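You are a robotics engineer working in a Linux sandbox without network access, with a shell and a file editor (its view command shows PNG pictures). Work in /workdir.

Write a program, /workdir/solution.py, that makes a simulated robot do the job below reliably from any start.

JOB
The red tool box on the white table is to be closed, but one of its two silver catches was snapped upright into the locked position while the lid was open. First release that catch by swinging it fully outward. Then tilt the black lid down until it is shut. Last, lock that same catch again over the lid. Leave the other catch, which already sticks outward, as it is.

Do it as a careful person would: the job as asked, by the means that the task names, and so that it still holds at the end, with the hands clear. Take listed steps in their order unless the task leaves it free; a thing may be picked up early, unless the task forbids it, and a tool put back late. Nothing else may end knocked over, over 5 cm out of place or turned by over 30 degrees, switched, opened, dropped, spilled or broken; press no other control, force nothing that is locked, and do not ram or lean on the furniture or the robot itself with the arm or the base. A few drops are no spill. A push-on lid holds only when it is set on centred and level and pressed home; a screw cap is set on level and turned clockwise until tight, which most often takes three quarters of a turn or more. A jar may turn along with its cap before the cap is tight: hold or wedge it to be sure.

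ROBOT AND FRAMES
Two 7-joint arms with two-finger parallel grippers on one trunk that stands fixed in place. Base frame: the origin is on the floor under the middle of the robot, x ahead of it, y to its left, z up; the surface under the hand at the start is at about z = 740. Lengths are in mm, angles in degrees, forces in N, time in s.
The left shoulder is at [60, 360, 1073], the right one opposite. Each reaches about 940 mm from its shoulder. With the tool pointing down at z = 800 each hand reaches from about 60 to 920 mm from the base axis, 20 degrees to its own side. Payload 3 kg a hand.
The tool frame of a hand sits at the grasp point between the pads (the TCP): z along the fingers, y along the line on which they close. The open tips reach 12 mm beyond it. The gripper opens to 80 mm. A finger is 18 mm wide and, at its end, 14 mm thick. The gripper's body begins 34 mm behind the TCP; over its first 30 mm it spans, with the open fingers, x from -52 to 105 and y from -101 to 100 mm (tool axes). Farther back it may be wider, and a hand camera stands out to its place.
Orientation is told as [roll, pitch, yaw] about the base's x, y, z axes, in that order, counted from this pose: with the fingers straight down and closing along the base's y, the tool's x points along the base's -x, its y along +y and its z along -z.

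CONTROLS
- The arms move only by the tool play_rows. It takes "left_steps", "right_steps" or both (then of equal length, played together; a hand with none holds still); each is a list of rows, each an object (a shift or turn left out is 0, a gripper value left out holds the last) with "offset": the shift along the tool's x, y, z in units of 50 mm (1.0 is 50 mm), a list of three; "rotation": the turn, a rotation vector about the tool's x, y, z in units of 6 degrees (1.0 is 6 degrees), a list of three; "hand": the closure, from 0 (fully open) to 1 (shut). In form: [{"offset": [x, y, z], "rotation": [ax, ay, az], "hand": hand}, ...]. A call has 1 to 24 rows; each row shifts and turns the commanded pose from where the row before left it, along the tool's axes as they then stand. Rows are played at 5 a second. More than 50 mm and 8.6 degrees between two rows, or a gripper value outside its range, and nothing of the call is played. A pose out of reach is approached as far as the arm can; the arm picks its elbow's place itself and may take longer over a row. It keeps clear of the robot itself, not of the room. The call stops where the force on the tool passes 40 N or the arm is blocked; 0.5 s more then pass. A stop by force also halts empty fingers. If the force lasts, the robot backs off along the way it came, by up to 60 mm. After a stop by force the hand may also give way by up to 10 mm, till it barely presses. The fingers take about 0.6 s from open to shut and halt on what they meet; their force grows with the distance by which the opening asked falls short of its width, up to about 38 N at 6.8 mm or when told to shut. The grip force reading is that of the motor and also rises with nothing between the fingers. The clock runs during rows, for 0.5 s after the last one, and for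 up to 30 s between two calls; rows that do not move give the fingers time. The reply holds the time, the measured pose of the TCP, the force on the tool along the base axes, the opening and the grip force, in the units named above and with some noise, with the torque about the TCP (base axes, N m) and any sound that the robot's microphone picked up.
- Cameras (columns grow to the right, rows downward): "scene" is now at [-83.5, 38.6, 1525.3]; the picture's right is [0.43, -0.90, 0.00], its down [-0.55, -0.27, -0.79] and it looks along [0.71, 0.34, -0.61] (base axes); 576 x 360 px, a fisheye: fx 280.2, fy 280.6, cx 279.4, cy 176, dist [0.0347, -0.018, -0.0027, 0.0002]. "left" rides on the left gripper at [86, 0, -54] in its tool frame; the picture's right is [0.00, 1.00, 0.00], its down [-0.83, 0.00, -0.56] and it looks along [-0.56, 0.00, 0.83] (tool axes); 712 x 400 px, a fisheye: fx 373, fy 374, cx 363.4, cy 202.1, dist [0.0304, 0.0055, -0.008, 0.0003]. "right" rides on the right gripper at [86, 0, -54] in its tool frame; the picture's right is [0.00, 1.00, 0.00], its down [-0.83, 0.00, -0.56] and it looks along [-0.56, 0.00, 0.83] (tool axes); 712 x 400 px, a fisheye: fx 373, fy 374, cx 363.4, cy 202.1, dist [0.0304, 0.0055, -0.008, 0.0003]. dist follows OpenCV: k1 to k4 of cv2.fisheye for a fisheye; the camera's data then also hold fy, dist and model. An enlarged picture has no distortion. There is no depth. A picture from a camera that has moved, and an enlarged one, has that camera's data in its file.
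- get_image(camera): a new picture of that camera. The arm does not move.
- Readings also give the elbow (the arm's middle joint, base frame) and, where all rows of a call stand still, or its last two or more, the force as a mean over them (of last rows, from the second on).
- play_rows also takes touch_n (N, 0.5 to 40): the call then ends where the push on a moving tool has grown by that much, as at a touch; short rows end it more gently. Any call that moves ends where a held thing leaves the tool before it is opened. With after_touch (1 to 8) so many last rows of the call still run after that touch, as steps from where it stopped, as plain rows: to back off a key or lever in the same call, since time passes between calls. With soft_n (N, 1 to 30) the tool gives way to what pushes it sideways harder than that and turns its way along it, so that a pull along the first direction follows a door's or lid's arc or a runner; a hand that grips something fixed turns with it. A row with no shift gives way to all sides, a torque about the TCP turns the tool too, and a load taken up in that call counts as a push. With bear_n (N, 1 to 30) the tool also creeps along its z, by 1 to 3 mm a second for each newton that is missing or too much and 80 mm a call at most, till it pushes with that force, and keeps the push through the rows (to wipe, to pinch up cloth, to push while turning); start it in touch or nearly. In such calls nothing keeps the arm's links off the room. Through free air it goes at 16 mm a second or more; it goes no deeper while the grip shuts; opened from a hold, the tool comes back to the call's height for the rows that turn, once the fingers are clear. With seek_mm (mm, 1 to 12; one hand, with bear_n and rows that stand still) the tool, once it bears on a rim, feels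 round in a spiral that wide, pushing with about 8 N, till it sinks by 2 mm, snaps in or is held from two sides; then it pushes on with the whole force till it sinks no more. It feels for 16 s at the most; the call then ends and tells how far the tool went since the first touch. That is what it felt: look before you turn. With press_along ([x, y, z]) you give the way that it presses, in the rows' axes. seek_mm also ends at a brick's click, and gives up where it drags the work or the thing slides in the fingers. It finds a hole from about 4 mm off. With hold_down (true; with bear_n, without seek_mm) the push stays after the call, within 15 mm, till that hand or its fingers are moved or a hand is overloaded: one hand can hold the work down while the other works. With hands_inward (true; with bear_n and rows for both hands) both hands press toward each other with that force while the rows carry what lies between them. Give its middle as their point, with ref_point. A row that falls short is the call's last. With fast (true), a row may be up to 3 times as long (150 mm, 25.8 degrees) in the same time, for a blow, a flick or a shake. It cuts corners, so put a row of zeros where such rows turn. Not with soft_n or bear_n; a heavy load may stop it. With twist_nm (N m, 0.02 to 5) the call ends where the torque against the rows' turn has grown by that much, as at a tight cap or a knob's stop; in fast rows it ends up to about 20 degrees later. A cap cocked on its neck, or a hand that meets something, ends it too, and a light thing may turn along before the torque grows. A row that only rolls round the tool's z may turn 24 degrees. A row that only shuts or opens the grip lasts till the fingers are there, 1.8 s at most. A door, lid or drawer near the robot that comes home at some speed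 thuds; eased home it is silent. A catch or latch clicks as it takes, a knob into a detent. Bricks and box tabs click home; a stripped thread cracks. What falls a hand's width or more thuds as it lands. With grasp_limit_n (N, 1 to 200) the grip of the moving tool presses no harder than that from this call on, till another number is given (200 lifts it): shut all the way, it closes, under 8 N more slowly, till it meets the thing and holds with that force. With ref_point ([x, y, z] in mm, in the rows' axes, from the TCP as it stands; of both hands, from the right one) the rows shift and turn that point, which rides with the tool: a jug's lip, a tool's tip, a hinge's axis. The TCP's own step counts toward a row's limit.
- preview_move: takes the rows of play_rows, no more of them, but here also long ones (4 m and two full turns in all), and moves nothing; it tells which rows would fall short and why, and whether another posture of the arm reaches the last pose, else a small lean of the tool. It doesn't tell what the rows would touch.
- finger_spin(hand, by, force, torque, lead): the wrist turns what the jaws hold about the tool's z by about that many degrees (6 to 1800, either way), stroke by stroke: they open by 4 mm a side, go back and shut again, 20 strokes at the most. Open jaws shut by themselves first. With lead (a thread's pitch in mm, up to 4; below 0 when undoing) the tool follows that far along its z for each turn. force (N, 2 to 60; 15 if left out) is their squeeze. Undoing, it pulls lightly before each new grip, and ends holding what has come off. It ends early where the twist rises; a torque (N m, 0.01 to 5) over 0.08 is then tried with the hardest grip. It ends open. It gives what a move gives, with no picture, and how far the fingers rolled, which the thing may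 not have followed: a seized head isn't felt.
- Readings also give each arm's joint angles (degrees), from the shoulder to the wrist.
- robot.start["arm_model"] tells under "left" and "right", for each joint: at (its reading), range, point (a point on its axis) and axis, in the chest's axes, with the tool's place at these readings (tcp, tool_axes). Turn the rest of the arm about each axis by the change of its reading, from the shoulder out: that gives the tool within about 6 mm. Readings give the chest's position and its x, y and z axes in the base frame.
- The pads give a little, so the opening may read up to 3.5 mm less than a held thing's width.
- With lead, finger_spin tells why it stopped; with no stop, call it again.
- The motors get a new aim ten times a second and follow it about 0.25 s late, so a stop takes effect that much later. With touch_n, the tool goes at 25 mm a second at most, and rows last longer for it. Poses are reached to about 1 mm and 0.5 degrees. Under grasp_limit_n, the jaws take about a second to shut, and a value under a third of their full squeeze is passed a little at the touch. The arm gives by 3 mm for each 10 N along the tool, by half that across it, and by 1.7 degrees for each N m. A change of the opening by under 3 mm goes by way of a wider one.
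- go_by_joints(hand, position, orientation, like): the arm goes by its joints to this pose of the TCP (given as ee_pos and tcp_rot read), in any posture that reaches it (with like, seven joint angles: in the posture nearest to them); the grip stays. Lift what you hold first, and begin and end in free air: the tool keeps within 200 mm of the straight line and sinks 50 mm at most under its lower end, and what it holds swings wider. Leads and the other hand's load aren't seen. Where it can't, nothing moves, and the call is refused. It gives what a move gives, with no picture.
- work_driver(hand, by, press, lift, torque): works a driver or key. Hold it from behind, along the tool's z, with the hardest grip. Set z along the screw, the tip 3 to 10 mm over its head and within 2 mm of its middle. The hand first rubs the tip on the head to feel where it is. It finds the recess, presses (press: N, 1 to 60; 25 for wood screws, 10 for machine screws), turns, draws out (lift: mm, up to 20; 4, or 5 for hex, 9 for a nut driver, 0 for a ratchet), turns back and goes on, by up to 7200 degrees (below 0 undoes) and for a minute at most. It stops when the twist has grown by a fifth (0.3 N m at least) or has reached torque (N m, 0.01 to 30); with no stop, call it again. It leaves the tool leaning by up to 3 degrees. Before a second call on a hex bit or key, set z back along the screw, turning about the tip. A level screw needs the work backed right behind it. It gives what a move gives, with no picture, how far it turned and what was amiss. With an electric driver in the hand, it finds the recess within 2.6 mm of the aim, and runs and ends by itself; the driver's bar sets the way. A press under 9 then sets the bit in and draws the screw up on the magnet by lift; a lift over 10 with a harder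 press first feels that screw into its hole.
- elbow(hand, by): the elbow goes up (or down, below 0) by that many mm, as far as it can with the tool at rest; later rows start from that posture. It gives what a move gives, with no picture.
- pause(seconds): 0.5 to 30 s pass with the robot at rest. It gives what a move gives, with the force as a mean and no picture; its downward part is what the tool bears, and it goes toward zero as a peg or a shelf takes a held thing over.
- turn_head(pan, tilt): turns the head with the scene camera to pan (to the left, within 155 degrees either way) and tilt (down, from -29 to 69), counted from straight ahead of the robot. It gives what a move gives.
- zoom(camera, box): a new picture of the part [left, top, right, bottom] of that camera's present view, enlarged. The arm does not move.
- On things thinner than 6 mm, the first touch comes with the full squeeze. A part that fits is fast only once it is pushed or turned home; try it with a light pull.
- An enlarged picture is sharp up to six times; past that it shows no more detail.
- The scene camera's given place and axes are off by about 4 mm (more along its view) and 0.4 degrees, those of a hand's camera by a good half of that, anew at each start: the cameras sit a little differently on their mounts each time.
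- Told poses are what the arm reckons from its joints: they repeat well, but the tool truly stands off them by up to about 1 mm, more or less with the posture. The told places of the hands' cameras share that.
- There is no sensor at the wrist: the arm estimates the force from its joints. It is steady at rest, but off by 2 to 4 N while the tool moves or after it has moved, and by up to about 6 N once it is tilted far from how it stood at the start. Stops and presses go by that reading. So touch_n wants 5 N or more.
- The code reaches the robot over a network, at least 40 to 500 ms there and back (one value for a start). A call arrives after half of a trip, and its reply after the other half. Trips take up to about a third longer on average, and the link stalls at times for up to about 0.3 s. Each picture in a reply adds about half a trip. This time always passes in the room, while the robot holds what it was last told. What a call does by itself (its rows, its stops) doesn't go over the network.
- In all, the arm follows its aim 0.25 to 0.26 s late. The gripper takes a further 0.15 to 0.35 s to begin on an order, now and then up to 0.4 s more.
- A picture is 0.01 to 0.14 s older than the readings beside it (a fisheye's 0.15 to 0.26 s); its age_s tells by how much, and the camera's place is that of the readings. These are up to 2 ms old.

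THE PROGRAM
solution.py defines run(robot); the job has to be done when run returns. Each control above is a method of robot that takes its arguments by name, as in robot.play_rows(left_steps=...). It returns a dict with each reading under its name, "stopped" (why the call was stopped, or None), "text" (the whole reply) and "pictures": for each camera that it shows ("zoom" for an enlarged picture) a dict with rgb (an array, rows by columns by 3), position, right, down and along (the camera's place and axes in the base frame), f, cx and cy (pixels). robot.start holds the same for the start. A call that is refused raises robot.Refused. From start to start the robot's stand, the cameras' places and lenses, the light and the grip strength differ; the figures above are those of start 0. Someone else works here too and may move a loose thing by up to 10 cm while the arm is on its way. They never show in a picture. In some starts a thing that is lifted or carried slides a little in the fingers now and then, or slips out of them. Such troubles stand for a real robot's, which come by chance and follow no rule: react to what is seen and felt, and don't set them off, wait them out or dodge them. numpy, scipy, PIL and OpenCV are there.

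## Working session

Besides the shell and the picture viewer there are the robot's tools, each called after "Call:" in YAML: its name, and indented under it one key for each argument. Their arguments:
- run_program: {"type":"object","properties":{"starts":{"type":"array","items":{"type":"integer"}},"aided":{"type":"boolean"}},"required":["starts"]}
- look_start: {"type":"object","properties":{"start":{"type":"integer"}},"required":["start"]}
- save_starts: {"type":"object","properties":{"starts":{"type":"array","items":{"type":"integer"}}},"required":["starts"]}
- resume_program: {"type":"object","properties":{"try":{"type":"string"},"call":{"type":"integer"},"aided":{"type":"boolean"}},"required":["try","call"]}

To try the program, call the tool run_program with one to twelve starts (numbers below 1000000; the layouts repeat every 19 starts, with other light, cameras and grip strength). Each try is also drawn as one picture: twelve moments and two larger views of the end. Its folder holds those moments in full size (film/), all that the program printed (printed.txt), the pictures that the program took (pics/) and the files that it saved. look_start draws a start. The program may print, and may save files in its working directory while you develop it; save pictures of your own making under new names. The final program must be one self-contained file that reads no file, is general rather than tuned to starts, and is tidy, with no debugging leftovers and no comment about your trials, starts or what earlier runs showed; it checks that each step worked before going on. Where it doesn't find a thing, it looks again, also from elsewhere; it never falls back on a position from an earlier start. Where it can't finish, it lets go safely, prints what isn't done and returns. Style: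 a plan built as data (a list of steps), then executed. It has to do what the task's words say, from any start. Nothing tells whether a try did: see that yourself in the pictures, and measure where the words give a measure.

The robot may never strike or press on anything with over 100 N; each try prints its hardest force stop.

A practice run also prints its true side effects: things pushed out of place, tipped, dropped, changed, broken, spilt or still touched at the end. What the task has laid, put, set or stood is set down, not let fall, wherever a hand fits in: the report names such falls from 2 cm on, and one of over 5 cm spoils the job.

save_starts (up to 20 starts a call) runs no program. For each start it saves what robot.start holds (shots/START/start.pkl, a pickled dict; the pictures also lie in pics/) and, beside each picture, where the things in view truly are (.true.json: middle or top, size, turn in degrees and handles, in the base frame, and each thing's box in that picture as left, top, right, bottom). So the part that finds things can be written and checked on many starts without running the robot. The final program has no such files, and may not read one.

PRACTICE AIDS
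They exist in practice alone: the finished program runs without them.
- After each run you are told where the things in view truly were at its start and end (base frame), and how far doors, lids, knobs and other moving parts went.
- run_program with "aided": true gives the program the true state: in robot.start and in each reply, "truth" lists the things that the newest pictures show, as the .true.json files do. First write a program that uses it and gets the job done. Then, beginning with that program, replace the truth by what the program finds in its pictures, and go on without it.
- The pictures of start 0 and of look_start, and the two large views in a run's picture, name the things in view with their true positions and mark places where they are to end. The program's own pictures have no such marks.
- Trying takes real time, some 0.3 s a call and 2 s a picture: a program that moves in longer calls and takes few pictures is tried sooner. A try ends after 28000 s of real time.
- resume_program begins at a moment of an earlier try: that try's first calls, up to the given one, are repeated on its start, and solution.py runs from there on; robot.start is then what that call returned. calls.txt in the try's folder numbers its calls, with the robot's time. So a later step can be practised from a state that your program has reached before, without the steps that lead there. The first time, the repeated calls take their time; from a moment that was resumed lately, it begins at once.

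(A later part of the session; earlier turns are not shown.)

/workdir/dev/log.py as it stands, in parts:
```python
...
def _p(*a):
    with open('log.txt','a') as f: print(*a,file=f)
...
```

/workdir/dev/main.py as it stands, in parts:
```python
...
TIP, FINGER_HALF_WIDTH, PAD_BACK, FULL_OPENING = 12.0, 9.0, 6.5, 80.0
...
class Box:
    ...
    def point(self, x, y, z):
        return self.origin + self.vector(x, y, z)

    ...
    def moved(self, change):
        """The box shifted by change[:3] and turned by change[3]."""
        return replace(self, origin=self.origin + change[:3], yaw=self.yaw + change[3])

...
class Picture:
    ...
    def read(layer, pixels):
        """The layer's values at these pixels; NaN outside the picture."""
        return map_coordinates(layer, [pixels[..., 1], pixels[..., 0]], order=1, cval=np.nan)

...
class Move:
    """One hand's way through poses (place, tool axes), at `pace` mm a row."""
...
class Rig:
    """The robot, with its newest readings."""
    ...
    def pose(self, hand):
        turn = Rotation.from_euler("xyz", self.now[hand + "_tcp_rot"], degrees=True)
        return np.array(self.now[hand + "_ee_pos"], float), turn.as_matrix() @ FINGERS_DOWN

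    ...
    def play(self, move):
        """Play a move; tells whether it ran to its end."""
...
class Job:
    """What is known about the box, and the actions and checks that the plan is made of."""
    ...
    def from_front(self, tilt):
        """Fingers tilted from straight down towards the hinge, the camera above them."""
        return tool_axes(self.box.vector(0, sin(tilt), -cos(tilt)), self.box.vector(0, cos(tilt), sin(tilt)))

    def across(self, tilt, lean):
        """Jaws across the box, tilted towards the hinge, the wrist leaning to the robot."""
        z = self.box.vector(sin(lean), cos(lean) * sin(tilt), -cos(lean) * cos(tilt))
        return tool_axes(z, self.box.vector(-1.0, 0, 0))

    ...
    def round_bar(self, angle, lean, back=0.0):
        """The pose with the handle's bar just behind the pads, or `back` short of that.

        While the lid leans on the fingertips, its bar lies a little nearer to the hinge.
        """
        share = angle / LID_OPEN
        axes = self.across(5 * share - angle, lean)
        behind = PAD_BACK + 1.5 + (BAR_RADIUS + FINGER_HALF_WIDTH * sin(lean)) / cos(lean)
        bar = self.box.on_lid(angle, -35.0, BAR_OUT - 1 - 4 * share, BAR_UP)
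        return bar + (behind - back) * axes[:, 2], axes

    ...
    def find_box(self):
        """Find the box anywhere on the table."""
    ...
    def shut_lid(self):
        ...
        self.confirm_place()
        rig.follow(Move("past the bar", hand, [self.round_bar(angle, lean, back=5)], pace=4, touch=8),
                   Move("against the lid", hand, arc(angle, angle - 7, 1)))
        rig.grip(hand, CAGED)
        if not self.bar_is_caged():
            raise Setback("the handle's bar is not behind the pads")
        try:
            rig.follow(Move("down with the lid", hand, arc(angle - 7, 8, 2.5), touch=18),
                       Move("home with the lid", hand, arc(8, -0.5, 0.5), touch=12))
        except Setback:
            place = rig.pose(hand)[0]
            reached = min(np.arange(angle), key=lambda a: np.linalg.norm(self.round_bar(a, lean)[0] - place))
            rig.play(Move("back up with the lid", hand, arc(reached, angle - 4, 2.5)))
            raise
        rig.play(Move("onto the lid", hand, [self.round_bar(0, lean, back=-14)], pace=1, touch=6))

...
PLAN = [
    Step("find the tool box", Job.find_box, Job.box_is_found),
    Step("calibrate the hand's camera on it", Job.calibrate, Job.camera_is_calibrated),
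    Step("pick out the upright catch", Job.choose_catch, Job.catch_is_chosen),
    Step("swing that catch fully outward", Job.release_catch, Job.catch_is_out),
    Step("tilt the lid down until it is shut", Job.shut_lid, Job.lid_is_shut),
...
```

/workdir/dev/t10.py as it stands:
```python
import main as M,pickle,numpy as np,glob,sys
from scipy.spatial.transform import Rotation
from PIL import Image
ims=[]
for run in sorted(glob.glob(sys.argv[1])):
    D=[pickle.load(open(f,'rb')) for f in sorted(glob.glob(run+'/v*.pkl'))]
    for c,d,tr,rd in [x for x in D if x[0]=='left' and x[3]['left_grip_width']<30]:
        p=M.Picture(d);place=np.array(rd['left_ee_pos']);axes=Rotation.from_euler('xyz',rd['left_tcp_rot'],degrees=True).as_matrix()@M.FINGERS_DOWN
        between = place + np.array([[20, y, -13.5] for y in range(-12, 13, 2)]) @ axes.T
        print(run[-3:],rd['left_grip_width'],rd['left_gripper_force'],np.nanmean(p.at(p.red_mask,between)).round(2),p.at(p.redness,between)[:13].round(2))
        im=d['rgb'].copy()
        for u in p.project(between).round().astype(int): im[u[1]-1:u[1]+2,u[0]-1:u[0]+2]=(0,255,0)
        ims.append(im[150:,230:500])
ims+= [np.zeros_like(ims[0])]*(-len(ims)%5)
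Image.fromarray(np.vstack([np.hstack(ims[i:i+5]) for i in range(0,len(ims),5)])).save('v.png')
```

Call:
run_program:
  starts: [108,104,107]
  aided: true

```text
start 108: the program ran to its end; ended at 122 s after 67 calls; force stops 0; side effects: none; picture: runs/011_start108/film.png
truly, at the start (base frame, mm): left tool box catch middle [638.0, -118.0, 865.0], turned to 0.0 degrees (shut 0.0, open 80.0); tool box lid middle [750.0, 175.0, 959.0], turned to 105.0 degrees (shut 0.0, open 105.0)
truly, at the end (base frame, mm): left tool box catch middle [640.0, -122.0, 865.0], turned to 0.1 degrees (shut 0.0, open 80.0); tool box lid middle [751.0, -7.0, 907.0], turned to -0.0 degrees (shut 0.0, open 105.0); shoulder minus button middle [797.0, -325.0, 768.0], slid to -0.0 (shut 0.0, open 2.0); elbow minus button middle [795.0, -293.0, 768.0], slid to -0.0 (shut 0.0, open 2.0); down button middle [793.0, -261.0, 768.0], slid to -0.0 (shut 0.0, open 2.0); button pad middle [745.0, -276.0, 753.0], turned 93.0 degrees; save button middle [764.0, -226.0, 768.0], slid to -0.0 (shut 0.0, open 2.0); home button middle [827.0, -307.0, 768.0], slid to -0.0 (shut 0.0, open 2.0); go button middle [791.0, -225.0, 768.0], slid to -0.0 (shut 0.0, open 2.0); game clock rocker middle [505.0, -387.0, 800.0], turned to -5.0 degrees (shut -5.0, open 5.0); right tool box catch middle [864.0, -144.0, 829.0], turned to 80.0 degrees (shut 0.0, open 80.0); game clock middle [534.0, -391.0, 766.0], turned 82.0 degrees; piece tray middle [820.0, -485.0, 751.0], turned 86.0 degrees; tool box middle [751.0, -6.0, 801.0], turned 0.0 degrees
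truly, parts that move: left tool box catch turns from 0 (shut) to 80 (open) degrees: 0 at the start, 0 to 80 on the way, 0.1 at the end; tool box lid turns from 0 (shut) to 105 (open) degrees: 105 at the start, -0 to 105 on the way, -0 at the end; game clock rocker turns from -5 (shut) to 5 (open) degrees: -5 at the start, -5 to -5 on the way, -5 at the end; game clock power switch slides from 0 (shut) to 12 (open) mm: 12 at the start, 12 to 12 on the way, 12 at the end; button pad power switch slides from 0 (shut) to 12 (open) mm: 12 at the start, 12 to 12 on the way, 12 at the end; game clock time button slides from 0 (shut) to 2 (open) mm: -0 at the start, -0 to -0 on the way, -0 at the end; save button slides from 0 (shut) to 2 (open) mm: -0 at the start, -0 to -0 on the way, -0 at the end; game clock reset button slides from 0 (shut) to 2 (open) mm: -0 at the start, -0 to -0 on the way, -0 at the end
Done: find the tool box
Done: calibrate the hand's camera on it
Done: pick out the upright catch
Done: swing that catch fully outward
Done: tilt the lid down until it is shut
Done: lock that catch over the lid
Done: take the hands clear

start 104: the program ran to its end; ended at 123 s after 67 calls; force stops 0; side effects: none; picture: runs/011_start104/film.png
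truly, at the start (base frame, mm): left tool box catch middle [638.0, -118.0, 865.0], turned to 0.0 degrees (shut 0.0, open 80.0); tool box lid middle [750.0, 175.0, 959.0], turned to 105.0 degrees (shut 0.0, open 105.0)
truly, at the end (base frame, mm): left tool box catch middle [639.0, -123.0, 865.0], turned to 0.1 degrees (shut 0.0, open 80.0); tool box lid middle [750.0, -7.0, 907.0], turned to -0.0 degrees (shut 0.0, open 105.0); elbow minus button middle [795.0, -293.0, 768.0], slid to -0.0 (shut 0.0, open 2.0); down button middle [793.0, -261.0, 768.0], slid to -0.0 (shut 0.0, open 2.0); save button middle [764.0, -226.0, 768.0], slid to -0.0 (shut 0.0, open 2.0); button pad middle [745.0, -276.0, 753.0], turned 93.0 degrees; home button middle [827.0, -307.0, 768.0], slid to -0.0 (shut 0.0, open 2.0); go button middle [791.0, -225.0, 768.0], slid to -0.0 (shut 0.0, open 2.0); game clock rocker middle [505.0, -387.0, 800.0], turned to -5.0 degrees (shut -5.0, open 5.0); right tool box catch middle [864.0, -144.0, 829.0], turned to 80.0 degrees (shut 0.0, open 80.0); game clock middle [534.0, -391.0, 766.0], turned 82.0 degrees; piece tray middle [820.0, -485.0, 751.0], turned 86.0 degrees; tool box middle [750.0, -7.0, 801.0], turned 1.0 degrees
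truly, parts that move: left tool box catch turns from 0 (shut) to 80 (open) degrees: 0 at the start, 0 to 80 on the way, 0.1 at the end; tool box lid turns from 0 (shut) to 105 (open) degrees: 105 at the start, -0 to 105 on the way, -0 at the end; game clock rocker turns from -5 (shut) to 5 (open) degrees: -5 at the start, -5 to -5 on the way, -5 at the end; game clock time button slides from 0 (shut) to 2 (open) mm: -0 at the start, -0 to -0 on the way, -0 at the end; save button slides from 0 (shut) to 2 (open) mm: -0 at the start, -0 to -0 on the way, -0 at the end; game clock reset button slides from 0 (shut) to 2 (open) mm: -0 at the start, -0 to -0 on the way, -0 at the end; up button slides from 0 (shut) to 2 (open) mm: -0 at the start, -0 to -0 on the way, -0 at the end; game clock power switch slides from 0 (shut) to 12 (open) mm: 12 at the start, 12 to 12 on the way, 12 at the end
Done: find the tool box
Done: calibrate the hand's camera on it
Done: pick out the upright catch
Done: swing that catch fully outward
Done: tilt the lid down until it is shut
Done: lock that catch over the lid
Done: take the hands clear

start 107: the program ran to its end; ended at 123 s after 67 calls; force stops 0; side effects: none; picture: runs/011_start107/film.png
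truly, at the start (base frame, mm): left tool box catch middle [688.0, -68.0, 865.0], turned to 0.0 degrees (shut 0.0, open 80.0); tool box lid middle [800.0, 225.0, 959.0], turned to 105.0 degrees (shut 0.0, open 105.0); game clock rocker middle [555.0, -337.0, 800.0], turned to -5.0 degrees (shut -5.0, open 5.0)
truly, at the end (base frame, mm): left tool box catch middle [688.0, -71.0, 865.0], turned to 0.1 degrees (shut 0.0, open 80.0); tool box lid middle [800.0, 44.0, 907.0], turned to -0.0 degrees (shut 0.0, open 105.0); up button middle [816.0, -212.0, 768.0], slid to -0.0 (shut 0.0, open 2.0); elbow minus button middle [845.0, -243.0, 768.0], slid to -0.0 (shut 0.0, open 2.0); down button middle [843.0, -211.0, 768.0], slid to -0.0 (shut 0.0, open 2.0); save button middle [814.0, -176.0, 768.0], slid to -0.0 (shut 0.0, open 2.0); button pad middle [795.0, -226.0, 753.0], turned 93.0 degrees; go button middle [841.0, -175.0, 768.0], slid to -0.0 (shut 0.0, open 2.0); home button middle [877.0, -257.0, 768.0], slid to -0.0 (shut 0.0, open 2.0); game clock rocker middle [555.0, -337.0, 800.0], turned to -5.0 degrees (shut -5.0, open 5.0); right tool box catch middle [912.0, -93.0, 829.0], turned to 80.0 degrees (shut 0.0, open 80.0); game clock middle [584.0, -341.0, 766.0], turned 82.0 degrees; piece tray middle [870.0, -435.0, 751.0], turned 86.0 degrees; tool box middle [800.0, 44.0, 801.0], turned 0.0 degrees
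truly, parts that move: left tool box catch turns from 0 (shut) to 80 (open) degrees: 0 at the start, 0 to 80 on the way, 0.1 at the end; tool box lid turns from 0 (shut) to 105 (open) degrees: 105 at the start, -0 to 105 on the way, -0 at the end; game clock rocker turns from -5 (shut) to 5 (open) degrees: -5 at the start, -5 to -5 on the way, -5 at the end; game clock power switch slides from 0 (shut) to 12 (open) mm: 12 at the start, 12 to 12 on the way, 12 at the end; game clock time button slides from 0 (shut) to 2 (open) mm: -0 at the start, -0 to -0 on the way, -0 at the end; save button slides from 0 (shut) to 2 (open) mm: -0 at the start, -0 to -0 on the way, -0 at the end; game clock reset button slides from 0 (shut) to 2 (open) mm: -0 at the start, -0 to -0 on the way, -0 at the end; up button slides from 0 (shut) to 2 (open) mm: -0 at the start, -0 to -0 on the way, -0 at the end
Done: find the tool box
Done: calibrate the hand's camera on it
Done: pick out the upright catch
Done: swing that catch fully outward
Done: tilt the lid down until it is shut
Done: lock that catch over the lid
Done: take the hands clear
```

```bash
cd /workdir; for s in 104 107 108; do grep -E "past the|against|grip 6|with the lid|onto|  lid [0-9]|heard| 9[0-9][0-9]\.\] shut|catch -1" runs/011_start$s/log.txt | sed 's/STOP.*muc[h ]*/STOP/' | tr -s ' ' | cut -c1-135; done; cd dev; python t10.py '../runs/011_*' | cut -c1-20
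```

```text
 catch -1 2.0
 catch -1 2.0
 catch -1 80.5
 lid 106.25
 68.5 past the bar [713.6, 209.4, 941.1] F [-0.2, 0.0, 2.1] w 36.4 [80.0, 105.0, '-'] ([750.0, 106.0, 864.0], 'pivot')
 70.8 against the lid [713.1, 194.0, 953.0] F [-0.9, 3.1, -0.6] w 36.0 [80.0, 100.0, '-'] ([750.0, 106.0, 864.0], 'pivot')
 73.0 grip 6.0 [713.5, 195.4, 954.0] F [-0.7, 5.5, 2.5] w 6.1 1.4 [80.0, 102.0, '-'] ([750.0, 105.0, 864.0], 'pivot')
 84.4 down with the lid [713.5, 11.9, 948.1] F [1.1, 1.0, -5.2] w 5.8 [80.0, 5.1, 80.0] ([750.0, -4.0, 801.0], 0.0, 0)
 88.8 home with the lid [714.0, 0.9, 939.4] F [1.0, -0.8, 0.8] w 5.8 heard: thud [80.0, -0.0, 80.0] ([750.0, -7.0, 801.0], 1.0, 0)
 92.0 onto the lid [713.8, 1.0, 931.7] F [0.9, -1.3, 2.9] w 6.1 STOP[80.0, -0.0, 80.0] ([750.0, -7.0, 801.0], 1.0, 0)
 lid 0.25
 lid 0.25
 catch -1 80.5
 fit [ 643. -325. 992.] shut [749.5 -4.3 739.4] 0.79 0.81
116.8 home with the catch [639.5, -142.0, 878.5] F [3.7, 0.0, -2.9] w 0.0 heard: click [0.1, -0.0, 80.0] ([750.0, -7.0, 801.0], 1.0, 0)
 lid 0.25
 catch -1 1.5
 catch -1 2.0
 catch -1 1.5
 catch -1 81.0
 lid 105.25
 68.6 past the bar [766.2, 257.1, 940.6] F [1.8, 0.7, -3.1] w 35.6 [80.0, 105.0, '-'] ([800.0, 156.0, 864.0], 'pivot')
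 70.9 against the lid [767.5, 243.7, 954.4] F [2.0, 2.3, -6.6] w 35.1 [80.0, 99.8, '-'] ([800.0, 156.0, 864.0], 'pivot')
 73.2 grip 6.0 [767.8, 245.1, 955.5] F [0.3, 4.6, -1.7] w 6.8 1.0 [80.0, 101.6, '-'] ([800.0, 155.0, 864.0], 'pivot')
 84.5 down with the lid [767.2, 61.7, 948.4] F [1.4, 1.2, -6.7] w 5.9 [80.0, 6.0, 80.0] ([800.0, 46.0, 801.0], 0.0, 0)
 88.8 home with the lid [766.6, 50.7, 938.2] F [-0.5, 1.0, -1.9] w 6.2 [80.0, -0.0, 80.0] ([800.0, 44.0, 801.0], 0.0, 0)
 91.8 onto the lid [767.5, 50.2, 933.2] F [-1.8, -0.1, -0.5] w 6.2 STOP[80.0, -0.0, 80.0] ([800.0, 44.0, 801.0], 0.0, 0)
 lid 0.0
 lid 0.0
 catch -1 80.0
 fit [ 692. -272. 993.] shut [798.9 46.7 739.9] 0.34 0.8
117.5 home with the catch [688.1, -90.4, 879.6] F [-1.3, -2.8, 1.9] w 0.0 heard: click [0.1, -0.0, 80.0] ([800.0, 44.0, 801.0], 0.0, 0)
 lid 0.0
 catch -1 2.0
 catch -1 1.5
 catch -1 1.5
 catch -1 80.0
 lid 105.25
 67.3 past the bar [713.3, 208.5, 941.9] F [2.6, 2.4, 1.2] w 35.9 [80.0, 105.0, '-'] ([750.0, 106.0, 864.0], 'pivot')
 69.7 against the lid [714.2, 194.0, 953.5] F [3.0, 1.8, -0.5] w 35.6 [80.0, 100.5, '-'] ([750.0, 106.0, 864.0], 'pivot')
 71.9 grip 6.0 [714.5, 195.6, 954.4] F [4.0, 3.4, 2.7] w 5.1 0.6 [80.0, 102.5, '-'] ([750.0, 105.0, 864.0], 'pivot')
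 83.5 down with the lid [712.6, 10.7, 949.7] F [-0.1, 4.2, -5.2] w 4.9 [80.0, 5.8, 80.0] ([750.0, -4.0, 801.0], 0.0, 0)
 87.9 home with the lid [714.0, 0.8, 940.1] F [1.9, 0.3, 0.2] w 5.1 [80.0, -0.0, 80.0] ([751.0, -6.0, 801.0], 0.0, 0)
 91.1 onto the lid [714.4, 0.2, 932.2] F [2.0, 1.9, 2.0] w 5.1 STOP[80.0, -0.0, 80.0] ([751.0, -6.0, 801.0], 0.0, 0)
 lid 0.25
 lid 0.25
 catch -1 80.0
 fit [ 640. -324. 993.] shut [750.3 -5.2 740.1] 0.42 0.8
116.5 home with the catch [638.7, -142.0, 879.3] F [-0.6, -0.5, 0.9] w 0.0 heard: click [0.1, -0.0, 80.0] ([751.0, -6.0, 801.0], 0.0, 0
 lid 0.0
 catch -1 1.5
104 6.1 1.1 0.48 [0.
107 6.8 1.6 0.61 [0.
108 5.1 0.7 0.59 [0.
```

View /workdir/dev/v.png

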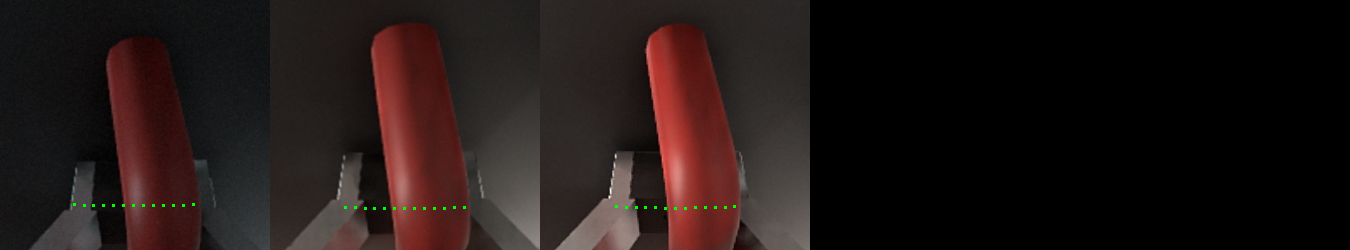

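```bash
cd /workdir; grep -c thud runs/00[79]_*/log.txt runs/01[01]_*/log.txt | tr '\n' ' '; echo; grep -h -E "down with the lid|home with the lid" runs/010_*/log.txt | tr -s ' ' | cut -c1-80 | paste - -; grep -n -i -E "thud|heard" runs/011_start104/calls.txt | cut -c1-300; sed -n 38,44p runs/011_start104/calls.txt | cut -c1-200
```

```text
runs/007_start20/log.txt:0 runs/007_start23/log.txt:0 runs/009_start0/log.txt:0 runs/009_start2/log.txt:0 runs/009_start20/log.txt:0 runs/009_start3/log.txt:0 runs/010_start101/log.txt:0 runs/010_start102/log.txt:0 runs/010_start103/log.txt:0 runs/010_start104/log.txt:0 runs/010_start105/log.txt:0 runs/010_start106/log.txt:0 runs/010_start107/log.txt:1 runs/010_start108/log.txt:0 runs/011_start104/log.txt:1 runs/011_start107/log.txt:0 runs/011_start108/log.txt:0 
 86.5 down with the lid [663.8, -37.9, 950.2] F [-2.2, 0.1, -5.1] w 5.8 ['-', '-	 91.0 home with the lid [665.1, -48.3, 939.4] F [0.3, 0.5, 0.2] w 5.8 ['-', '-',
 88.3 down with the lid [718.3, -39.0, 948.8] F [0.2, 2.0, -4.7] w 7.3 ['-', '-'	 92.8 home with the lid [719.8, -50.2, 938.3] F [1.3, 0.9, -3.8] w 7.2 ['-', '-'
 83.0 down with the lid [767.9, 61.3, 948.4] F [1.2, -0.8, -1.6] w 5.7 ['-', '-'	 87.4 home with the lid [767.9, 52.6, 937.3] F [1.3, 1.1, -2.4] w 5.3 ['-', '-',
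 83.5 down with the lid [714.2, 12.8, 949.7] F [2.5, -2.4, -1.4] w 6.1 ['-', '-'	 87.9 home with the lid [714.6, 2.0, 939.1] F [1.2, -2.1, 1.1] w 5.8 ['-', '-', 
 76.9 down with the lid [662.5, -38.2, 949.3] F [-0.3, 0.9, -5.6] w 4.8 ['-', '-	 81.1 home with the lid [663.5, -49.6, 939.4] F [0.3, 0.1, -0.9] w 5.1 ['-', '-'
 76.7 down with the lid [716.2, -38.6, 950.0] F [1.6, -0.6, -3.7] w 5.7 ['-', '-	 80.9 home with the lid [716.7, -49.5, 938.1] F [-1.3, 1.7, -3.1] w 5.6 ['-', '-
 82.8 down with the lid [767.3, 61.0, 947.3] F [-1.6, -1.3, -6.5] w 5.1 ['-', '-	 87.2 home with the lid [768.0, 52.8, 938.2] F [-1.5, 1.4, -3.7] w 4.9 heard: th
119.6 down with the lid [713.5, 11.1, 949.6] F [2.6, 2.5, -3.0] w 7.8 ['-', '-',	124.2 home with the lid [713.9, 0.5, 939.1] F [0.8, 2.6, 3.3] w 7.8 ['-', '-', '
38 61.5 s get_image
39 63.9 s play_rows
40 65.2 s pause
41 65.4 s get_image
42 68.5 s play_rows
43 70.8 s play_rows
44 73.0 s play_rows
```

```bash
cd /workdir; sed -n 44,52p runs/011_start104/calls.txt; cat dev/main.py > solution.py; cat >> solution.py <<'EOF'

def run(robot):
    job=Job(robot);rig=job.rig;job.box=Box(np.array([749.5,-3.0,740.7]),0.1);hand='left'
    def sync():
        t={x['name']:x for x in rig.now.get('truth',[])}.get('tool box lid')
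        if t: job.box=replace(job.box,origin=np.array([t['pivot'][0],t['pivot'][1]-107.5,740.7]))
        return (t['now'],t['pivot'][1]) if t else None
    def arc(a,b,st,back): return [job.round_bar(x,0,back) for x in np.linspace(a,b,int(abs(a-b)/st)+2)[1:]]
    for name,st,touch,back,end in(('now',.5,12,0,-.5),('notouch',.5,None,0,-.5),('slow',.25,12,0,-.5),('fast',1.,12,0,-.5),('high',.5,12,2.5,0),('highslow',.25,12,2.5,0)):
        out=[]
        for k in range(5):
            rig.play(Move('up',hand,arc(0,16,2.5,back)));sync()
            rig.play(Move('down',hand,arc(16,8,2.5,back)));a=sync()
            rig.play(Move('home',hand,arc(8,end,st,back),touch=touch));s=rig.sounds;b=sync()
            rig.play(Move('on',hand,[job.round_bar(0,0,-3)],pace=1));s2=rig.sounds
            out.append(f"{a[0]}>{b[0]} dy{b[1]-a[1]:.0f}{' THUD' if s else ''}{' THUD2' if s2 else ''}")
        print(name,' | '.join(out),b[1])
EOF
```

```text
44 73.0 s play_rows
45 74.3 s pause
46 74.5 s get_image
47 80.8 s play_rows
48 84.4 s play_rows
49 88.8 s play_rows
50 92.0 s play_rows
51 94.1 s play_rows
52 99.2 s play_rows
```

Call:
resume_program:
  try: "011_start104"
  call: 49
  aided: true

```text
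start 104: the program ran to its end; ended at 422 s after 130 calls; force stops 0; side effects: tool box was pushed out of place; picture: runs/012_start104/film.png
truly, at the start (base frame, mm): left tool box catch middle [638.0, -118.0, 865.0], turned to 0.0 degrees (shut 0.0, open 80.0); tool box lid middle [750.0, 175.0, 959.0], turned to 105.0 degrees (shut 0.0, open 105.0)
truly, at the end (base frame, mm): left tool box catch middle [601.0, -199.0, 829.0], turned to 80.0 degrees (shut 0.0, open 80.0); tool box lid middle [692.0, -47.0, 907.0], turned to -0.0 degrees (shut 0.0, open 105.0); tool box middle [692.0, -46.0, 801.0], turned 8.0 degrees; elbow plus button middle [768.0, -294.0, 768.0], slid to -0.0 (shut 0.0, open 2.0); shoulder plus button middle [770.0, -326.0, 768.0], slid to -0.0 (shut 0.0, open 2.0); up button middle [766.0, -262.0, 768.0], slid to -0.0 (shut 0.0, open 2.0); elbow minus button middle [795.0, -293.0, 768.0], slid to -0.0 (shut 0.0, open 2.0); shoulder minus button middle [797.0, -325.0, 768.0], slid to -0.0 (shut 0.0, open 2.0); down button middle [793.0, -261.0, 768.0], slid to -0.0 (shut 0.0, open 2.0); save button middle [764.0, -226.0, 768.0], slid to -0.0 (shut 0.0, open 2.0); button pad middle [745.0, -276.0, 753.0], turned 93.0 degrees; go button middle [791.0, -225.0, 768.0], slid to -0.0 (shut 0.0, open 2.0); right tool box catch middle [822.0, -167.0, 829.0], turned to 80.0 degrees (shut 0.0, open 80.0); home button middle [827.0, -307.0, 768.0], slid to -0.0 (shut 0.0, open 2.0); game clock time button middle [571.0, -390.0, 760.0], slid to -0.0 (shut 0.0, open 2.0); game clock rocker middle [505.0, -387.0, 800.0], turned to -5.0 degrees (shut -5.0, open 5.0)
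truly, parts that move: left tool box catch turns from 0 (shut) to 80 (open) degrees: 0 at the start, 0 to 80 on the way, 80 at the end; tool box lid turns from 0 (shut) to 105 (open) degrees: 105 at the start, -0 to 105 on the way, -0 at the end; game clock rocker turns from -5 (shut) to 5 (open) degrees: -5 at the start, -5 to -5 on the way, -5 at the end; game clock time button slides from 0 (shut) to 2 (open) mm: -0 at the start, -0 to -0 on the way, -0 at the end; save button slides from 0 (shut) to 2 (open) mm: -0 at the start, -0 to -0 on the way, -0 at the end; game clock reset button slides from 0 (shut) to 2 (open) mm: -0 at the start, -0 to -0 on the way, -0 at the end; up button slides from 0 (shut) to 2 (open) mm: -0 at the start, -0 to -0 on the way, -0 at the end; right tool box catch turns from 0 (shut) to 80 (open) degrees: 80 at the start, 80 to 80 on the way, 80 at the end
now 7.4>-0.0 dy-4 | 7.2>0.0 dy-3 | 7.1>-0.0 dy-3 THUD | 7.6>-0.0 dy-2 THUD | 7.5>-0.0 dy-3 84.0
notouch 7.6>-0.0 dy-2 | 7.6>-0.0 dy-2 | 7.7>-0.0 dy-2 | 7.6>-0.0 dy-2 THUD | 7.4>-0.0 dy-2 THUD 75.0
slow 7.5>0.6 dy-2 | 7.5>0.1 dy-2 | 7.9>0.2 dy-2 | 7.9>0.1 dy-2 | 7.3>0.1 dy-1 72.0
fast 7.8>-0.0 dy-1 | 7.7>-0.0 dy-2 THUD | 7.4>-0.0 dy-2 | 8.1>-0.0 dy-1 THUD | 7.9>-0.0 dy-1 THUD 71.0
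high 9.1>1.2 dy-3 | 9.2>0.8 dy-1 | 9.4>0.9 dy-2 | 9.2>0.6 dy-1 THUD | 9.1>0.8 dy-1 61.0
highslow 9.2>1.8 dy-2 | 9.4>1.5 dy0 | 9.4>1.6 dy-1 | 9.6>1.4 dy0 | 9.4>1.8 dy-1 60.0
```

```bash
cd /workdir; cat dev/main.py > solution.py; cat >> solution.py <<'EOF'

def run(robot):
    job=Job(robot);rig=job.rig;hand='left';rng=np.random.default_rng(1)
    def tr():
        t={x['name']:x for x in rig.now.get('truth',[])}.get('tool box lid')
        return (t['now'],t['pivot'][1],t['pivot'][0]) if t else None
    def arc(a,b,st,back): return [job.round_bar(x,0,back) for x in np.linspace(a,b,int(abs(a-b)/st)+2)[1:]]
    y=105.
    for name,st,back,end,pace in(('a',.5,2.5,1,1.),('b',.5,2.5,1,.5),('c',1.,4,1,.5)):
        out=[]
        for k in range(9):
            job.box=Box(np.array([749.5,y-107.5+rng.normal(0,1),740.7+rng.normal(0,.7)]),0.1)
            rig.play(Move('up',hand,arc(0,16,2.5,back)))
            rig.play(Move('down',hand,arc(16,8,2.5,back)));a=tr()
            rig.play(Move('home',hand,arc(8,end,st,back),touch=12));s=rig.sounds;b=tr()
            rig.play(Move('on',hand,[job.round_bar(0,0,-4)],pace=pace,touch=6));s2=rig.sounds;c=tr();y=c[1]
            out.append(f"{b[0]}>{c[0]} dy{c[1]-a[1]:.0f}{' THUD' if s else ''}{' THUD2' if s2 else ''}{' stop' if rig.now['stopped'] else ''}")
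        print(name,' | '.join(out),c)
EOF
```

```text
(no output)
```

Call:
resume_program:
  try: "011_start104"
  call: 49
  aided: true

```text
start 104: the program ran to its end; ended at 384 s after 108 calls; force stops 0; side effects: tool box was pushed out of place; picture: runs/013_start104/film.png
truly, at the start (base frame, mm): left tool box catch middle [638.0, -118.0, 865.0], turned to 0.0 degrees (shut 0.0, open 80.0); tool box lid middle [750.0, 175.0, 959.0], turned to 105.0 degrees (shut 0.0, open 105.0)
truly, at the end (base frame, mm): left tool box catch middle [665.0, -207.0, 829.0], turned to 80.0 degrees (shut 0.0, open 80.0); tool box lid middle [759.0, -56.0, 907.0], turned to -0.0 degrees (shut 0.0, open 105.0); tool box middle [759.0, -56.0, 801.0], turned 7.0 degrees; elbow minus button middle [795.0, -293.0, 768.0], slid to -0.0 (shut 0.0, open 2.0); down button middle [793.0, -261.0, 768.0], slid to -0.0 (shut 0.0, open 2.0); save button middle [764.0, -226.0, 768.0], slid to -0.0 (shut 0.0, open 2.0); button pad middle [745.0, -276.0, 753.0], turned 93.0 degrees; go button middle [791.0, -225.0, 768.0], slid to -0.0 (shut 0.0, open 2.0); home button middle [827.0, -307.0, 768.0], slid to -0.0 (shut 0.0, open 2.0); right tool box catch middle [887.0, -178.0, 829.0], turned to 80.0 degrees (shut 0.0, open 80.0); game clock rocker middle [505.0, -387.0, 800.0], turned to -5.0 degrees (shut -5.0, open 5.0); game clock reset button middle [567.0, -421.0, 760.0], slid to -0.0 (shut 0.0, open 2.0); game clock middle [534.0, -391.0, 766.0], turned 82.0 degrees; game clock start button middle [562.0, -453.0, 760.0], slid to -0.0 (shut 0.0, open 2.0); piece tray middle [820.0, -485.0, 751.0], turned 86.0 degrees; checker middle [727.0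, 273.0, 761.0], turned -162.0 degrees
truly, parts that move: left tool box catch turns from 0 (shut) to 80 (open) degrees: 0 at the start, 0 to 80 on the way, 80 at the end; tool box lid turns from 0 (shut) to 105 (open) degrees: 105 at the start, -0 to 105 on the way, -0 at the end; elbow minus button slides from 0 (shut) to 2 (open) mm: -0 at the start, -0 to -0 on the way, -0 at the end; down button slides from 0 (shut) to 2 (open) mm: -0 at the start, -0 to -0 on the way, -0 at the end; save button slides from 0 (shut) to 2 (open) mm: -0 at the start, -0 to -0 on the way, -0 at the end; go button slides from 0 (shut) to 2 (open) mm: -0 at the start, -0 to -0 on the way, -0 at the end; home button slides from 0 (shut) to 2 (open) mm: -0 at the start, -0 to -0 on the way, -0 at the end; right tool box catch turns from 0 (shut) to 80 (open) degrees: 80 at the start, 80 to 80 on the way, 80 at the end
a 2.2>-0.0 dy1 stop | 1.4>-0.0 dy2 THUD2 | 1.9>-0.0 dy1 | 2.5>-0.0 dy-1 | 2.1>-0.0 dy1 | 2.0>-0.0 dy0 | 1.7>-0.0 dy1 | 2.5>-0.0 dy1 THUD2 | 1.7>-0.0 dy0 THUD2 (-0.0, 69.0, 747.0)
b 1.5>-0.0 dy0 | 2.0>-0.0 dy3 | 2.3>-0.0 dy3 | 0.9>-0.0 dy-1 | 1.7>-0.0 dy1 | 2.3>-0.0 dy-1 | 1.7>-0.0 dy-1 THUD2 | 2.6>-0.0 dy4 THUD2 | 2.1>-0.0 dy0 (-0.0, 58.0, 745.0)
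c 2.4>-0.0 dy2 | 3.0>-0.0 dy3 THUD2 | 2.4>-0.0 dy2 | 2.3>-0.0 dy1 | 3.1>-0.0 dy4 THUD2 | 2.7>0.1 dy2 stop | 3.2>-0.0 dy4 | 2.8>-0.0 dy3 | 2.6>-0.0 dy0 THUD2 (-0.0, 52.0, 745.0)
```

```bash
cd /workdir/dev; python - <<'EOF'
s=open('main.py').read()
def rep(a,b):
    global s
    assert s.count(a)==1,a
    s=s.replace(a,b)
rep('''        While the lid leans on the fingertips, its bar lies a little nearer to the hinge.
''','''        While the lid leans on the fingertips, its bar lies a little nearer to the hinge;
        when it hangs on the pads, they give a little.
''')
rep("behind = PAD_BACK + 1.5 + (BAR","behind = PAD_BACK + 2 * share - 0.5 + (BAR")
rep("arc(8, -0.5, 0.5), touch=12","arc(8, 3, 0.5) + arc(3, -1, 0.2), touch=12")
open('main.py','w').write(s)
EOF
cat > push.py <<'EOF'

# ---- dev: the robot itself displaces the box first, then stale beliefs are injected
import zlib
_run=run
def run(robot):
    job=Job(robot);job.find_box();rig=job.rig;b=job.box;start=robot.start
    home=rig.pose('right')
    case=int(round(b.origin[0]/50))*100+int(round(b.origin[1]/50))
    # (where along the box, how far, from the near end?)
    x,d,end={1601:(-30,75,True),1500:(-150,70,False),1399:(150,70,False),1499:(60,90,True)}[case]
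    if end: P=[b.point(-250.,x,250.),b.point(-250.,x,60.),b.point(-208.+d,x,60.),b.point(-260.+d,x,60.),b.point(-260.+d,x,380.)];ax=job.across(0,25)
    else:
        x=np.sign(x)*175.;P=[b.point(x,-160.,250.),b.point(x,-160.,60.),b.point(x,-113.+d,60.),b.point(x,-165.+d,90.),b.point(x,-220.+d,380.)];ax=job.from_front(50)
    rig.play(Move('dev',"right",[(P[0]+[0,0,130],ax),(P[0],ax)],opening=0));rig.play(Move('dev',"right",[(p,ax) for p in P[1:4]],pace=8));rig.play(Move('dev',"right",[(P[4],ax),home]))
    _p('pushed',case)
    seen=set();rng=np.random.default_rng(case)
    def spoil(name):
        f=getattr(Job,name)
        def g(s):
            if name not in seen:
                seen.add(name);s.box=s.box.moved([*rng.uniform(-25,25,2),0,rng.uniform(-4,4)]);_p('spoilt',name)
            return f(s)
        return g
    for i,name in((3,'release_catch'),(4,'shut_lid'),(5,'lock_catch')): PLAN[i]=replace(PLAN[i],action=spoil(name))
    _init=Rig.__init__
    def init(s,r): _init(s,r);s.now=r.pause(seconds=0.5)
    Rig.__init__=init
    _run(robot)
EOF
cd ..; cat dev/main.py dev/log.py dev/push.py > solution.py; python -c "import solution"
```

```text
(no output)
```

Call:
run_program:
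  starts: [0,1,2,3]
  aided: true

```text
start 0: the program ran to its end; ended at 58 s after 35 calls; force stops 0; side effects: tool box was pushed out of place; picture: runs/014_start0/film.png
truly, at the start (base frame, mm): left tool box catch middle [688.0, -68.0, 865.0], turned to 0.0 degrees (shut 0.0, open 80.0); tool box lid middle [800.0, 225.0, 959.0], turned to 105.0 degrees (shut 0.0, open 105.0); game clock rocker middle [555.0, -337.0, 800.0], turned to -5.0 degrees (shut -5.0, open 5.0)
truly, at the end (base frame, mm): left tool box catch middle [806.0, -59.0, 865.0], turned to 0.0 degrees (shut 0.0, open 80.0); tool box lid middle [888.0, 244.0, 959.0], turned to 105.0 degrees (shut 0.0, open 105.0); button pad power switch middle [774.0, -171.0, 770.0], slid to 12.0 (shut 0.0, open 12.0); save button middle [814.0, -176.0, 768.0], slid to -0.0 (shut 0.0, open 2.0); go button middle [841.0, -175.0, 768.0], slid to -0.0 (shut 0.0, open 2.0); up button middle [816.0, -212.0, 768.0], slid to -0.0 (shut 0.0, open 2.0); down button middle [843.0, -211.0, 768.0], slid to -0.0 (shut 0.0, open 2.0); elbow plus button middle [818.0, -244.0, 768.0], slid to -0.0 (shut 0.0, open 2.0); elbow minus button middle [845.0, -243.0, 768.0], slid to -0.0 (shut 0.0, open 2.0); button pad middle [795.0, -226.0, 753.0], turned 93.0 degrees; shoulder plus button middle [820.0, -276.0, 768.0], slid to -0.0 (shut 0.0, open 2.0); shoulder minus button middle [847.0, -275.0, 768.0], slid to -0.0 (shut 0.0, open 2.0); home button middle [877.0, -257.0, 768.0], slid to -0.0 (shut 0.0, open 2.0); right tool box catch middle [1031.0, -60.0, 829.0], turned to 80.0 degrees (shut 0.0, open 80.0); tool box middle [906.0, 66.0, 801.0], turned 6.0 degrees; game clock power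 switch middle [627.0, -282.0, 762.0], slid to 12.0 (shut 0.0, open 12.0)
truly, parts that move: left tool box catch turns from 0 (shut) to 80 (open) degrees: 0 at the start, 0 to 0 on the way, 0 at the end; tool box lid turns from 0 (shut) to 105 (open) degrees: 105 at the start, 105 to 105 on the way, 105 at the end; game clock rocker turns from -5 (shut) to 5 (open) degrees: -5 at the start, -5 to -5 on the way, -5 at the end; game clock power switch slides from 0 (shut) to 12 (open) mm: 12 at the start, 12 to 12 on the way, 12 at the end; save button slides from 0 (shut) to 2 (open) mm: -0 at the start, -0 to -0 on the way, -0 at the end; right tool box catch turns from 0 (shut) to 80 (open) degrees: 80 at the start, 80 to 80 on the way, 80 at the end; go button slides from 0 (shut) to 2 (open) mm: -0 at the start, -0 to -0 on the way, -0 at the end; up button slides from 0 (shut) to 2 (open) mm: -0 at the start, -0 to -0 on the way, -0 at the end
Done: find the tool box
calibrate the hand's camera on it: the right hand fell short on the way to look at the box
calibrate the hand's camera on it: the right hand fell short on the way to look at the box
calibrate the hand's camera on it: the right hand fell short on the way to look at the box
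calibrate the hand's camera on it: the right hand fell short on the way to look at the box
Not done: calibrate the hand's camera on it; pick out the upright catch; swing that catch fully outward; tilt the lid down until it is shut; lock that catch over the lid; take the hands clear

start 1: the program ran to its end; ended at 180 s after 107 calls; force stops 0; side effects: none; picture: runs/014_start1/film.png
truly, at the start (base frame, mm): left tool box catch middle [638.0, -118.0, 865.0], turned to 0.0 degrees (shut 0.0, open 80.0); tool box lid middle [750.0, 175.0, 959.0], turned to 105.0 degrees (shut 0.0, open 105.0)
truly, at the end (base frame, mm): left tool box catch middle [634.0, -55.0, 865.0], turned to 0.1 degrees (shut 0.0, open 80.0); tool box lid middle [763.0, 41.0, 907.0], turned to -0.0 degrees (shut 0.0, open 105.0); up button middle [766.0, -262.0, 768.0], slid to -0.0 (shut 0.0, open 2.0); save button middle [764.0, -226.0, 768.0], slid to -0.0 (shut 0.0, open 2.0); down button middle [793.0, -261.0, 768.0], slid to -0.0 (shut 0.0, open 2.0); button pad middle [745.0, -276.0, 753.0], turned 93.0 degrees; go button middle [791.0, -225.0, 768.0], slid to -0.0 (shut 0.0, open 2.0); game clock rocker middle [505.0, -387.0, 800.0], turned to -5.0 degrees (shut -5.0, open 5.0); right tool box catch middle [852.0, -112.0, 829.0], turned to 80.0 degrees (shut 0.0, open 80.0); game clock middle [534.0, -391.0, 766.0], turned 82.0 degrees; piece tray middle [820.0, -485.0, 751.0], turned 86.0 degrees; tool box middle [763.0, 41.0, 801.0], turned -9.0 degrees
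truly, parts that move: left tool box catch turns from 0 (shut) to 80 (open) degrees: 0 at the start, 0 to 80 on the way, 0.1 at the end; tool box lid turns from 0 (shut) to 105 (open) degrees: 105 at the start, -0 to 105 on the way, -0 at the end; save button slides from 0 (shut) to 2 (open) mm: -0 at the start, -0 to -0 on the way, -0 at the end; game clock rocker turns from -5 (shut) to 5 (open) degrees: -5 at the start, -5 to -5 on the way, -5 at the end; up button slides from 0 (shut) to 2 (open) mm: -0 at the start, -0 to -0 on the way, -0 at the end; go button slides from 0 (shut) to 2 (open) mm: -0 at the start, -0 to -0 on the way, -0 at the end; elbow plus button slides from 0 (shut) to 2 (open) mm: -0 at the start, -0 to -0 on the way, -0 at the end; down button slides from 0 (shut) to 2 (open) mm: -0 at the start, -0 to -0 on the way, -0 at the end
Done: find the tool box
Done: calibrate the hand's camera on it
Done: pick out the upright catch
swing that catch fully outward: the box is no longer where it was seen
Done: swing that catch fully outward
tilt the lid down until it is shut: the box is no longer where it was seen
Done: tilt the lid down until it is shut
lock that catch over the lid: the box is no longer where it was seen
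Done: lock that catch over the lid
Done: take the hands clear

start 2: the program ran to its end; ended at 180 s after 108 calls; force stops 0; side effects: none; picture: runs/014_start2/film.png
truly, at the start (base frame, mm): left tool box catch middle [588.0, -168.0, 865.0], turned to 0.0 degrees (shut 0.0, open 80.0); tool box lid middle [700.0, 125.0, 959.0], turned to 105.0 degrees (shut 0.0, open 105.0); game clock rocker middle [455.0, -437.0, 800.0], turned to -5.0 degrees (shut -5.0, open 5.0)
truly, at the end (base frame, mm): left tool box catch middle [590.0, -174.0, 865.0], turned to 0.1 degrees (shut 0.0, open 80.0); tool box lid middle [701.0, -58.0, 907.0], turned to -0.0 degrees (shut 0.0, open 105.0); elbow minus button middle [745.0, -343.0, 768.0], slid to -0.0 (shut 0.0, open 2.0); down button middle [743.0, -311.0, 768.0], slid to -0.0 (shut 0.0, open 2.0); button pad middle [695.0, -326.0, 753.0], turned 93.0 degrees; save button middle [714.0, -276.0, 768.0], slid to -0.0 (shut 0.0, open 2.0); home button middle [777.0, -357.0, 768.0], slid to -0.0 (shut 0.0, open 2.0); go button middle [741.0, -275.0, 768.0], slid to -0.0 (shut 0.0, open 2.0); game clock rocker middle [455.0, -437.0, 800.0], turned to -5.0 degrees (shut -5.0, open 5.0); right tool box catch middle [814.0, -195.0, 829.0], turned to 80.0 degrees (shut 0.0, open 80.0); game clock middle [484.0, -441.0, 766.0], turned 82.0 degrees; piece tray middle [770.0, -535.0, 751.0], turned 86.0 degrees; tool box middle [701.0, -58.0, 801.0], turned 1.0 degrees
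truly, parts that move: left tool box catch turns from 0 (shut) to 80 (open) degrees: 0 at the start, 0 to 80 on the way, 0.1 at the end; tool box lid turns from 0 (shut) to 105 (open) degrees: 105 at the start, -0 to 105 on the way, -0 at the end; game clock rocker turns from -5 (shut) to 5 (open) degrees: -5 at the start, -5 to -5 on the way, -5 at the end; right tool box catch turns from 0 (shut) to 80 (open) degrees: 80 at the start, 80 to 80 on the way, 80 at the end; go button slides from 0 (shut) to 2 (open) mm: -0 at the start, -0 to -0 on the way, -0 at the end; down button slides from 0 (shut) to 2 (open) mm: -0 at the start, -0 to -0 on the way, -0 at the end; save button slides from 0 (shut) to 2 (open) mm: -0 at the start, -0 to -0 on the way, -0 at the end; up button slides from 0 (shut) to 2 (open) mm: -0 at the start, -0 to -0 on the way, -0 at the end
Done: find the tool box
Done: calibrate the hand's camera on it
Done: pick out the upright catch
swing that catch fully outward: the box is no longer where it was seen
Done: swing that catch fully outward
tilt the lid down until it is shut: the box is no longer where it was seen
Done: tilt the lid down until it is shut
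lock that catch over the lid: the box is no longer where it was seen
Done: lock that catch over the lid
Done: take the hands clear

start 3: the program ran to its end; ended at 209 s after 108 calls; force stops 0; side effects: tool box was pushed out of place; picture: runs/014_start3/film.png
truly, at the start (base frame, mm): left tool box catch middle [638.0, -168.0, 865.0], turned to 0.0 degrees (shut 0.0, open 80.0); tool box lid middle [750.0, 125.0, 959.0], turned to 105.0 degrees (shut 0.0, open 105.0)
truly, at the end (base frame, mm): left tool box catch middle [753.0, -172.0, 865.0], turned to 0.1 degrees (shut 0.0, open 80.0); tool box lid middle [865.0, -57.0, 907.0], turned to -0.0 degrees (shut 0.0, open 105.0); home button middle [827.0, -357.0, 768.0], slid to -0.0 (shut 0.0, open 2.0); shoulder minus button middle [797.0, -375.0, 768.0], slid to -0.0 (shut 0.0, open 2.0); elbow minus button middle [795.0, -343.0, 768.0], slid to -0.0 (shut 0.0, open 2.0); down button middle [793.0, -311.0, 768.0], slid to -0.0 (shut 0.0, open 2.0); button pad middle [745.0, -326.0, 753.0], turned 93.0 degrees; save button middle [764.0, -276.0, 768.0], slid to -0.0 (shut 0.0, open 2.0); button pad power switch middle [724.0, -271.0, 770.0], slid to 12.0 (shut 0.0, open 12.0); right tool box catch middle [977.0, -195.0, 829.0], turned to 80.0 degrees (shut 0.0, open 80.0); piece tray middle [820.0, -535.0, 751.0], turned 86.0 degrees; game clock rocker middle [505.0, -437.0, 800.0], turned to -5.0 degrees (shut -5.0, open 5.0); game clock middle [534.0, -441.0, 766.0], turned 82.0 degrees; tool box middle [865.0, -57.0, 801.0], turned 0.0 degrees
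truly, parts that move: left tool box catch turns from 0 (shut) to 80 (open) degrees: 0 at the start, 0 to 80 on the way, 0.1 at the end; tool box lid turns from 0 (shut) to 105 (open) degrees: 105 at the start, -0 to 105 on the way, -0 at the end; button pad power switch slides from 0 (shut) to 12 (open) mm: 12 at the start, 12 to 12 on the way, 12 at the end; right tool box catch turns from 0 (shut) to 80 (open) degrees: 80 at the start, 80 to 80 on the way, 80 at the end; save button slides from 0 (shut) to 2 (open) mm: -0 at the start, -0 to -0 on the way, -0 at the end; go button slides from 0 (shut) to 2 (open) mm: -0 at the start, -0 to -0 on the way, -0 at the end; up button slides from 0 (shut) to 2 (open) mm: -0 at the start, -0 to -0 on the way, -0 at the end; game clock power switch slides from 0 (shut) to 12 (open) mm: 12 at the start, 12 to 12 on the way, 12 at the end
Done: find the tool box
Done: calibrate the hand's camera on it
Done: pick out the upright catch
swing that catch fully outward: the box is no longer where it was seen
Done: swing that catch fully outward
tilt the lid down until it is shut: the box is no longer where it was seen
tilt the lid down until it is shut: the left hand fell short on the way home with the lid
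Done: tilt the lid down until it is shut
lock that catch over the lid: the box is no longer where it was seen
Done: lock that catch over the lid
Done: take the hands clear
```

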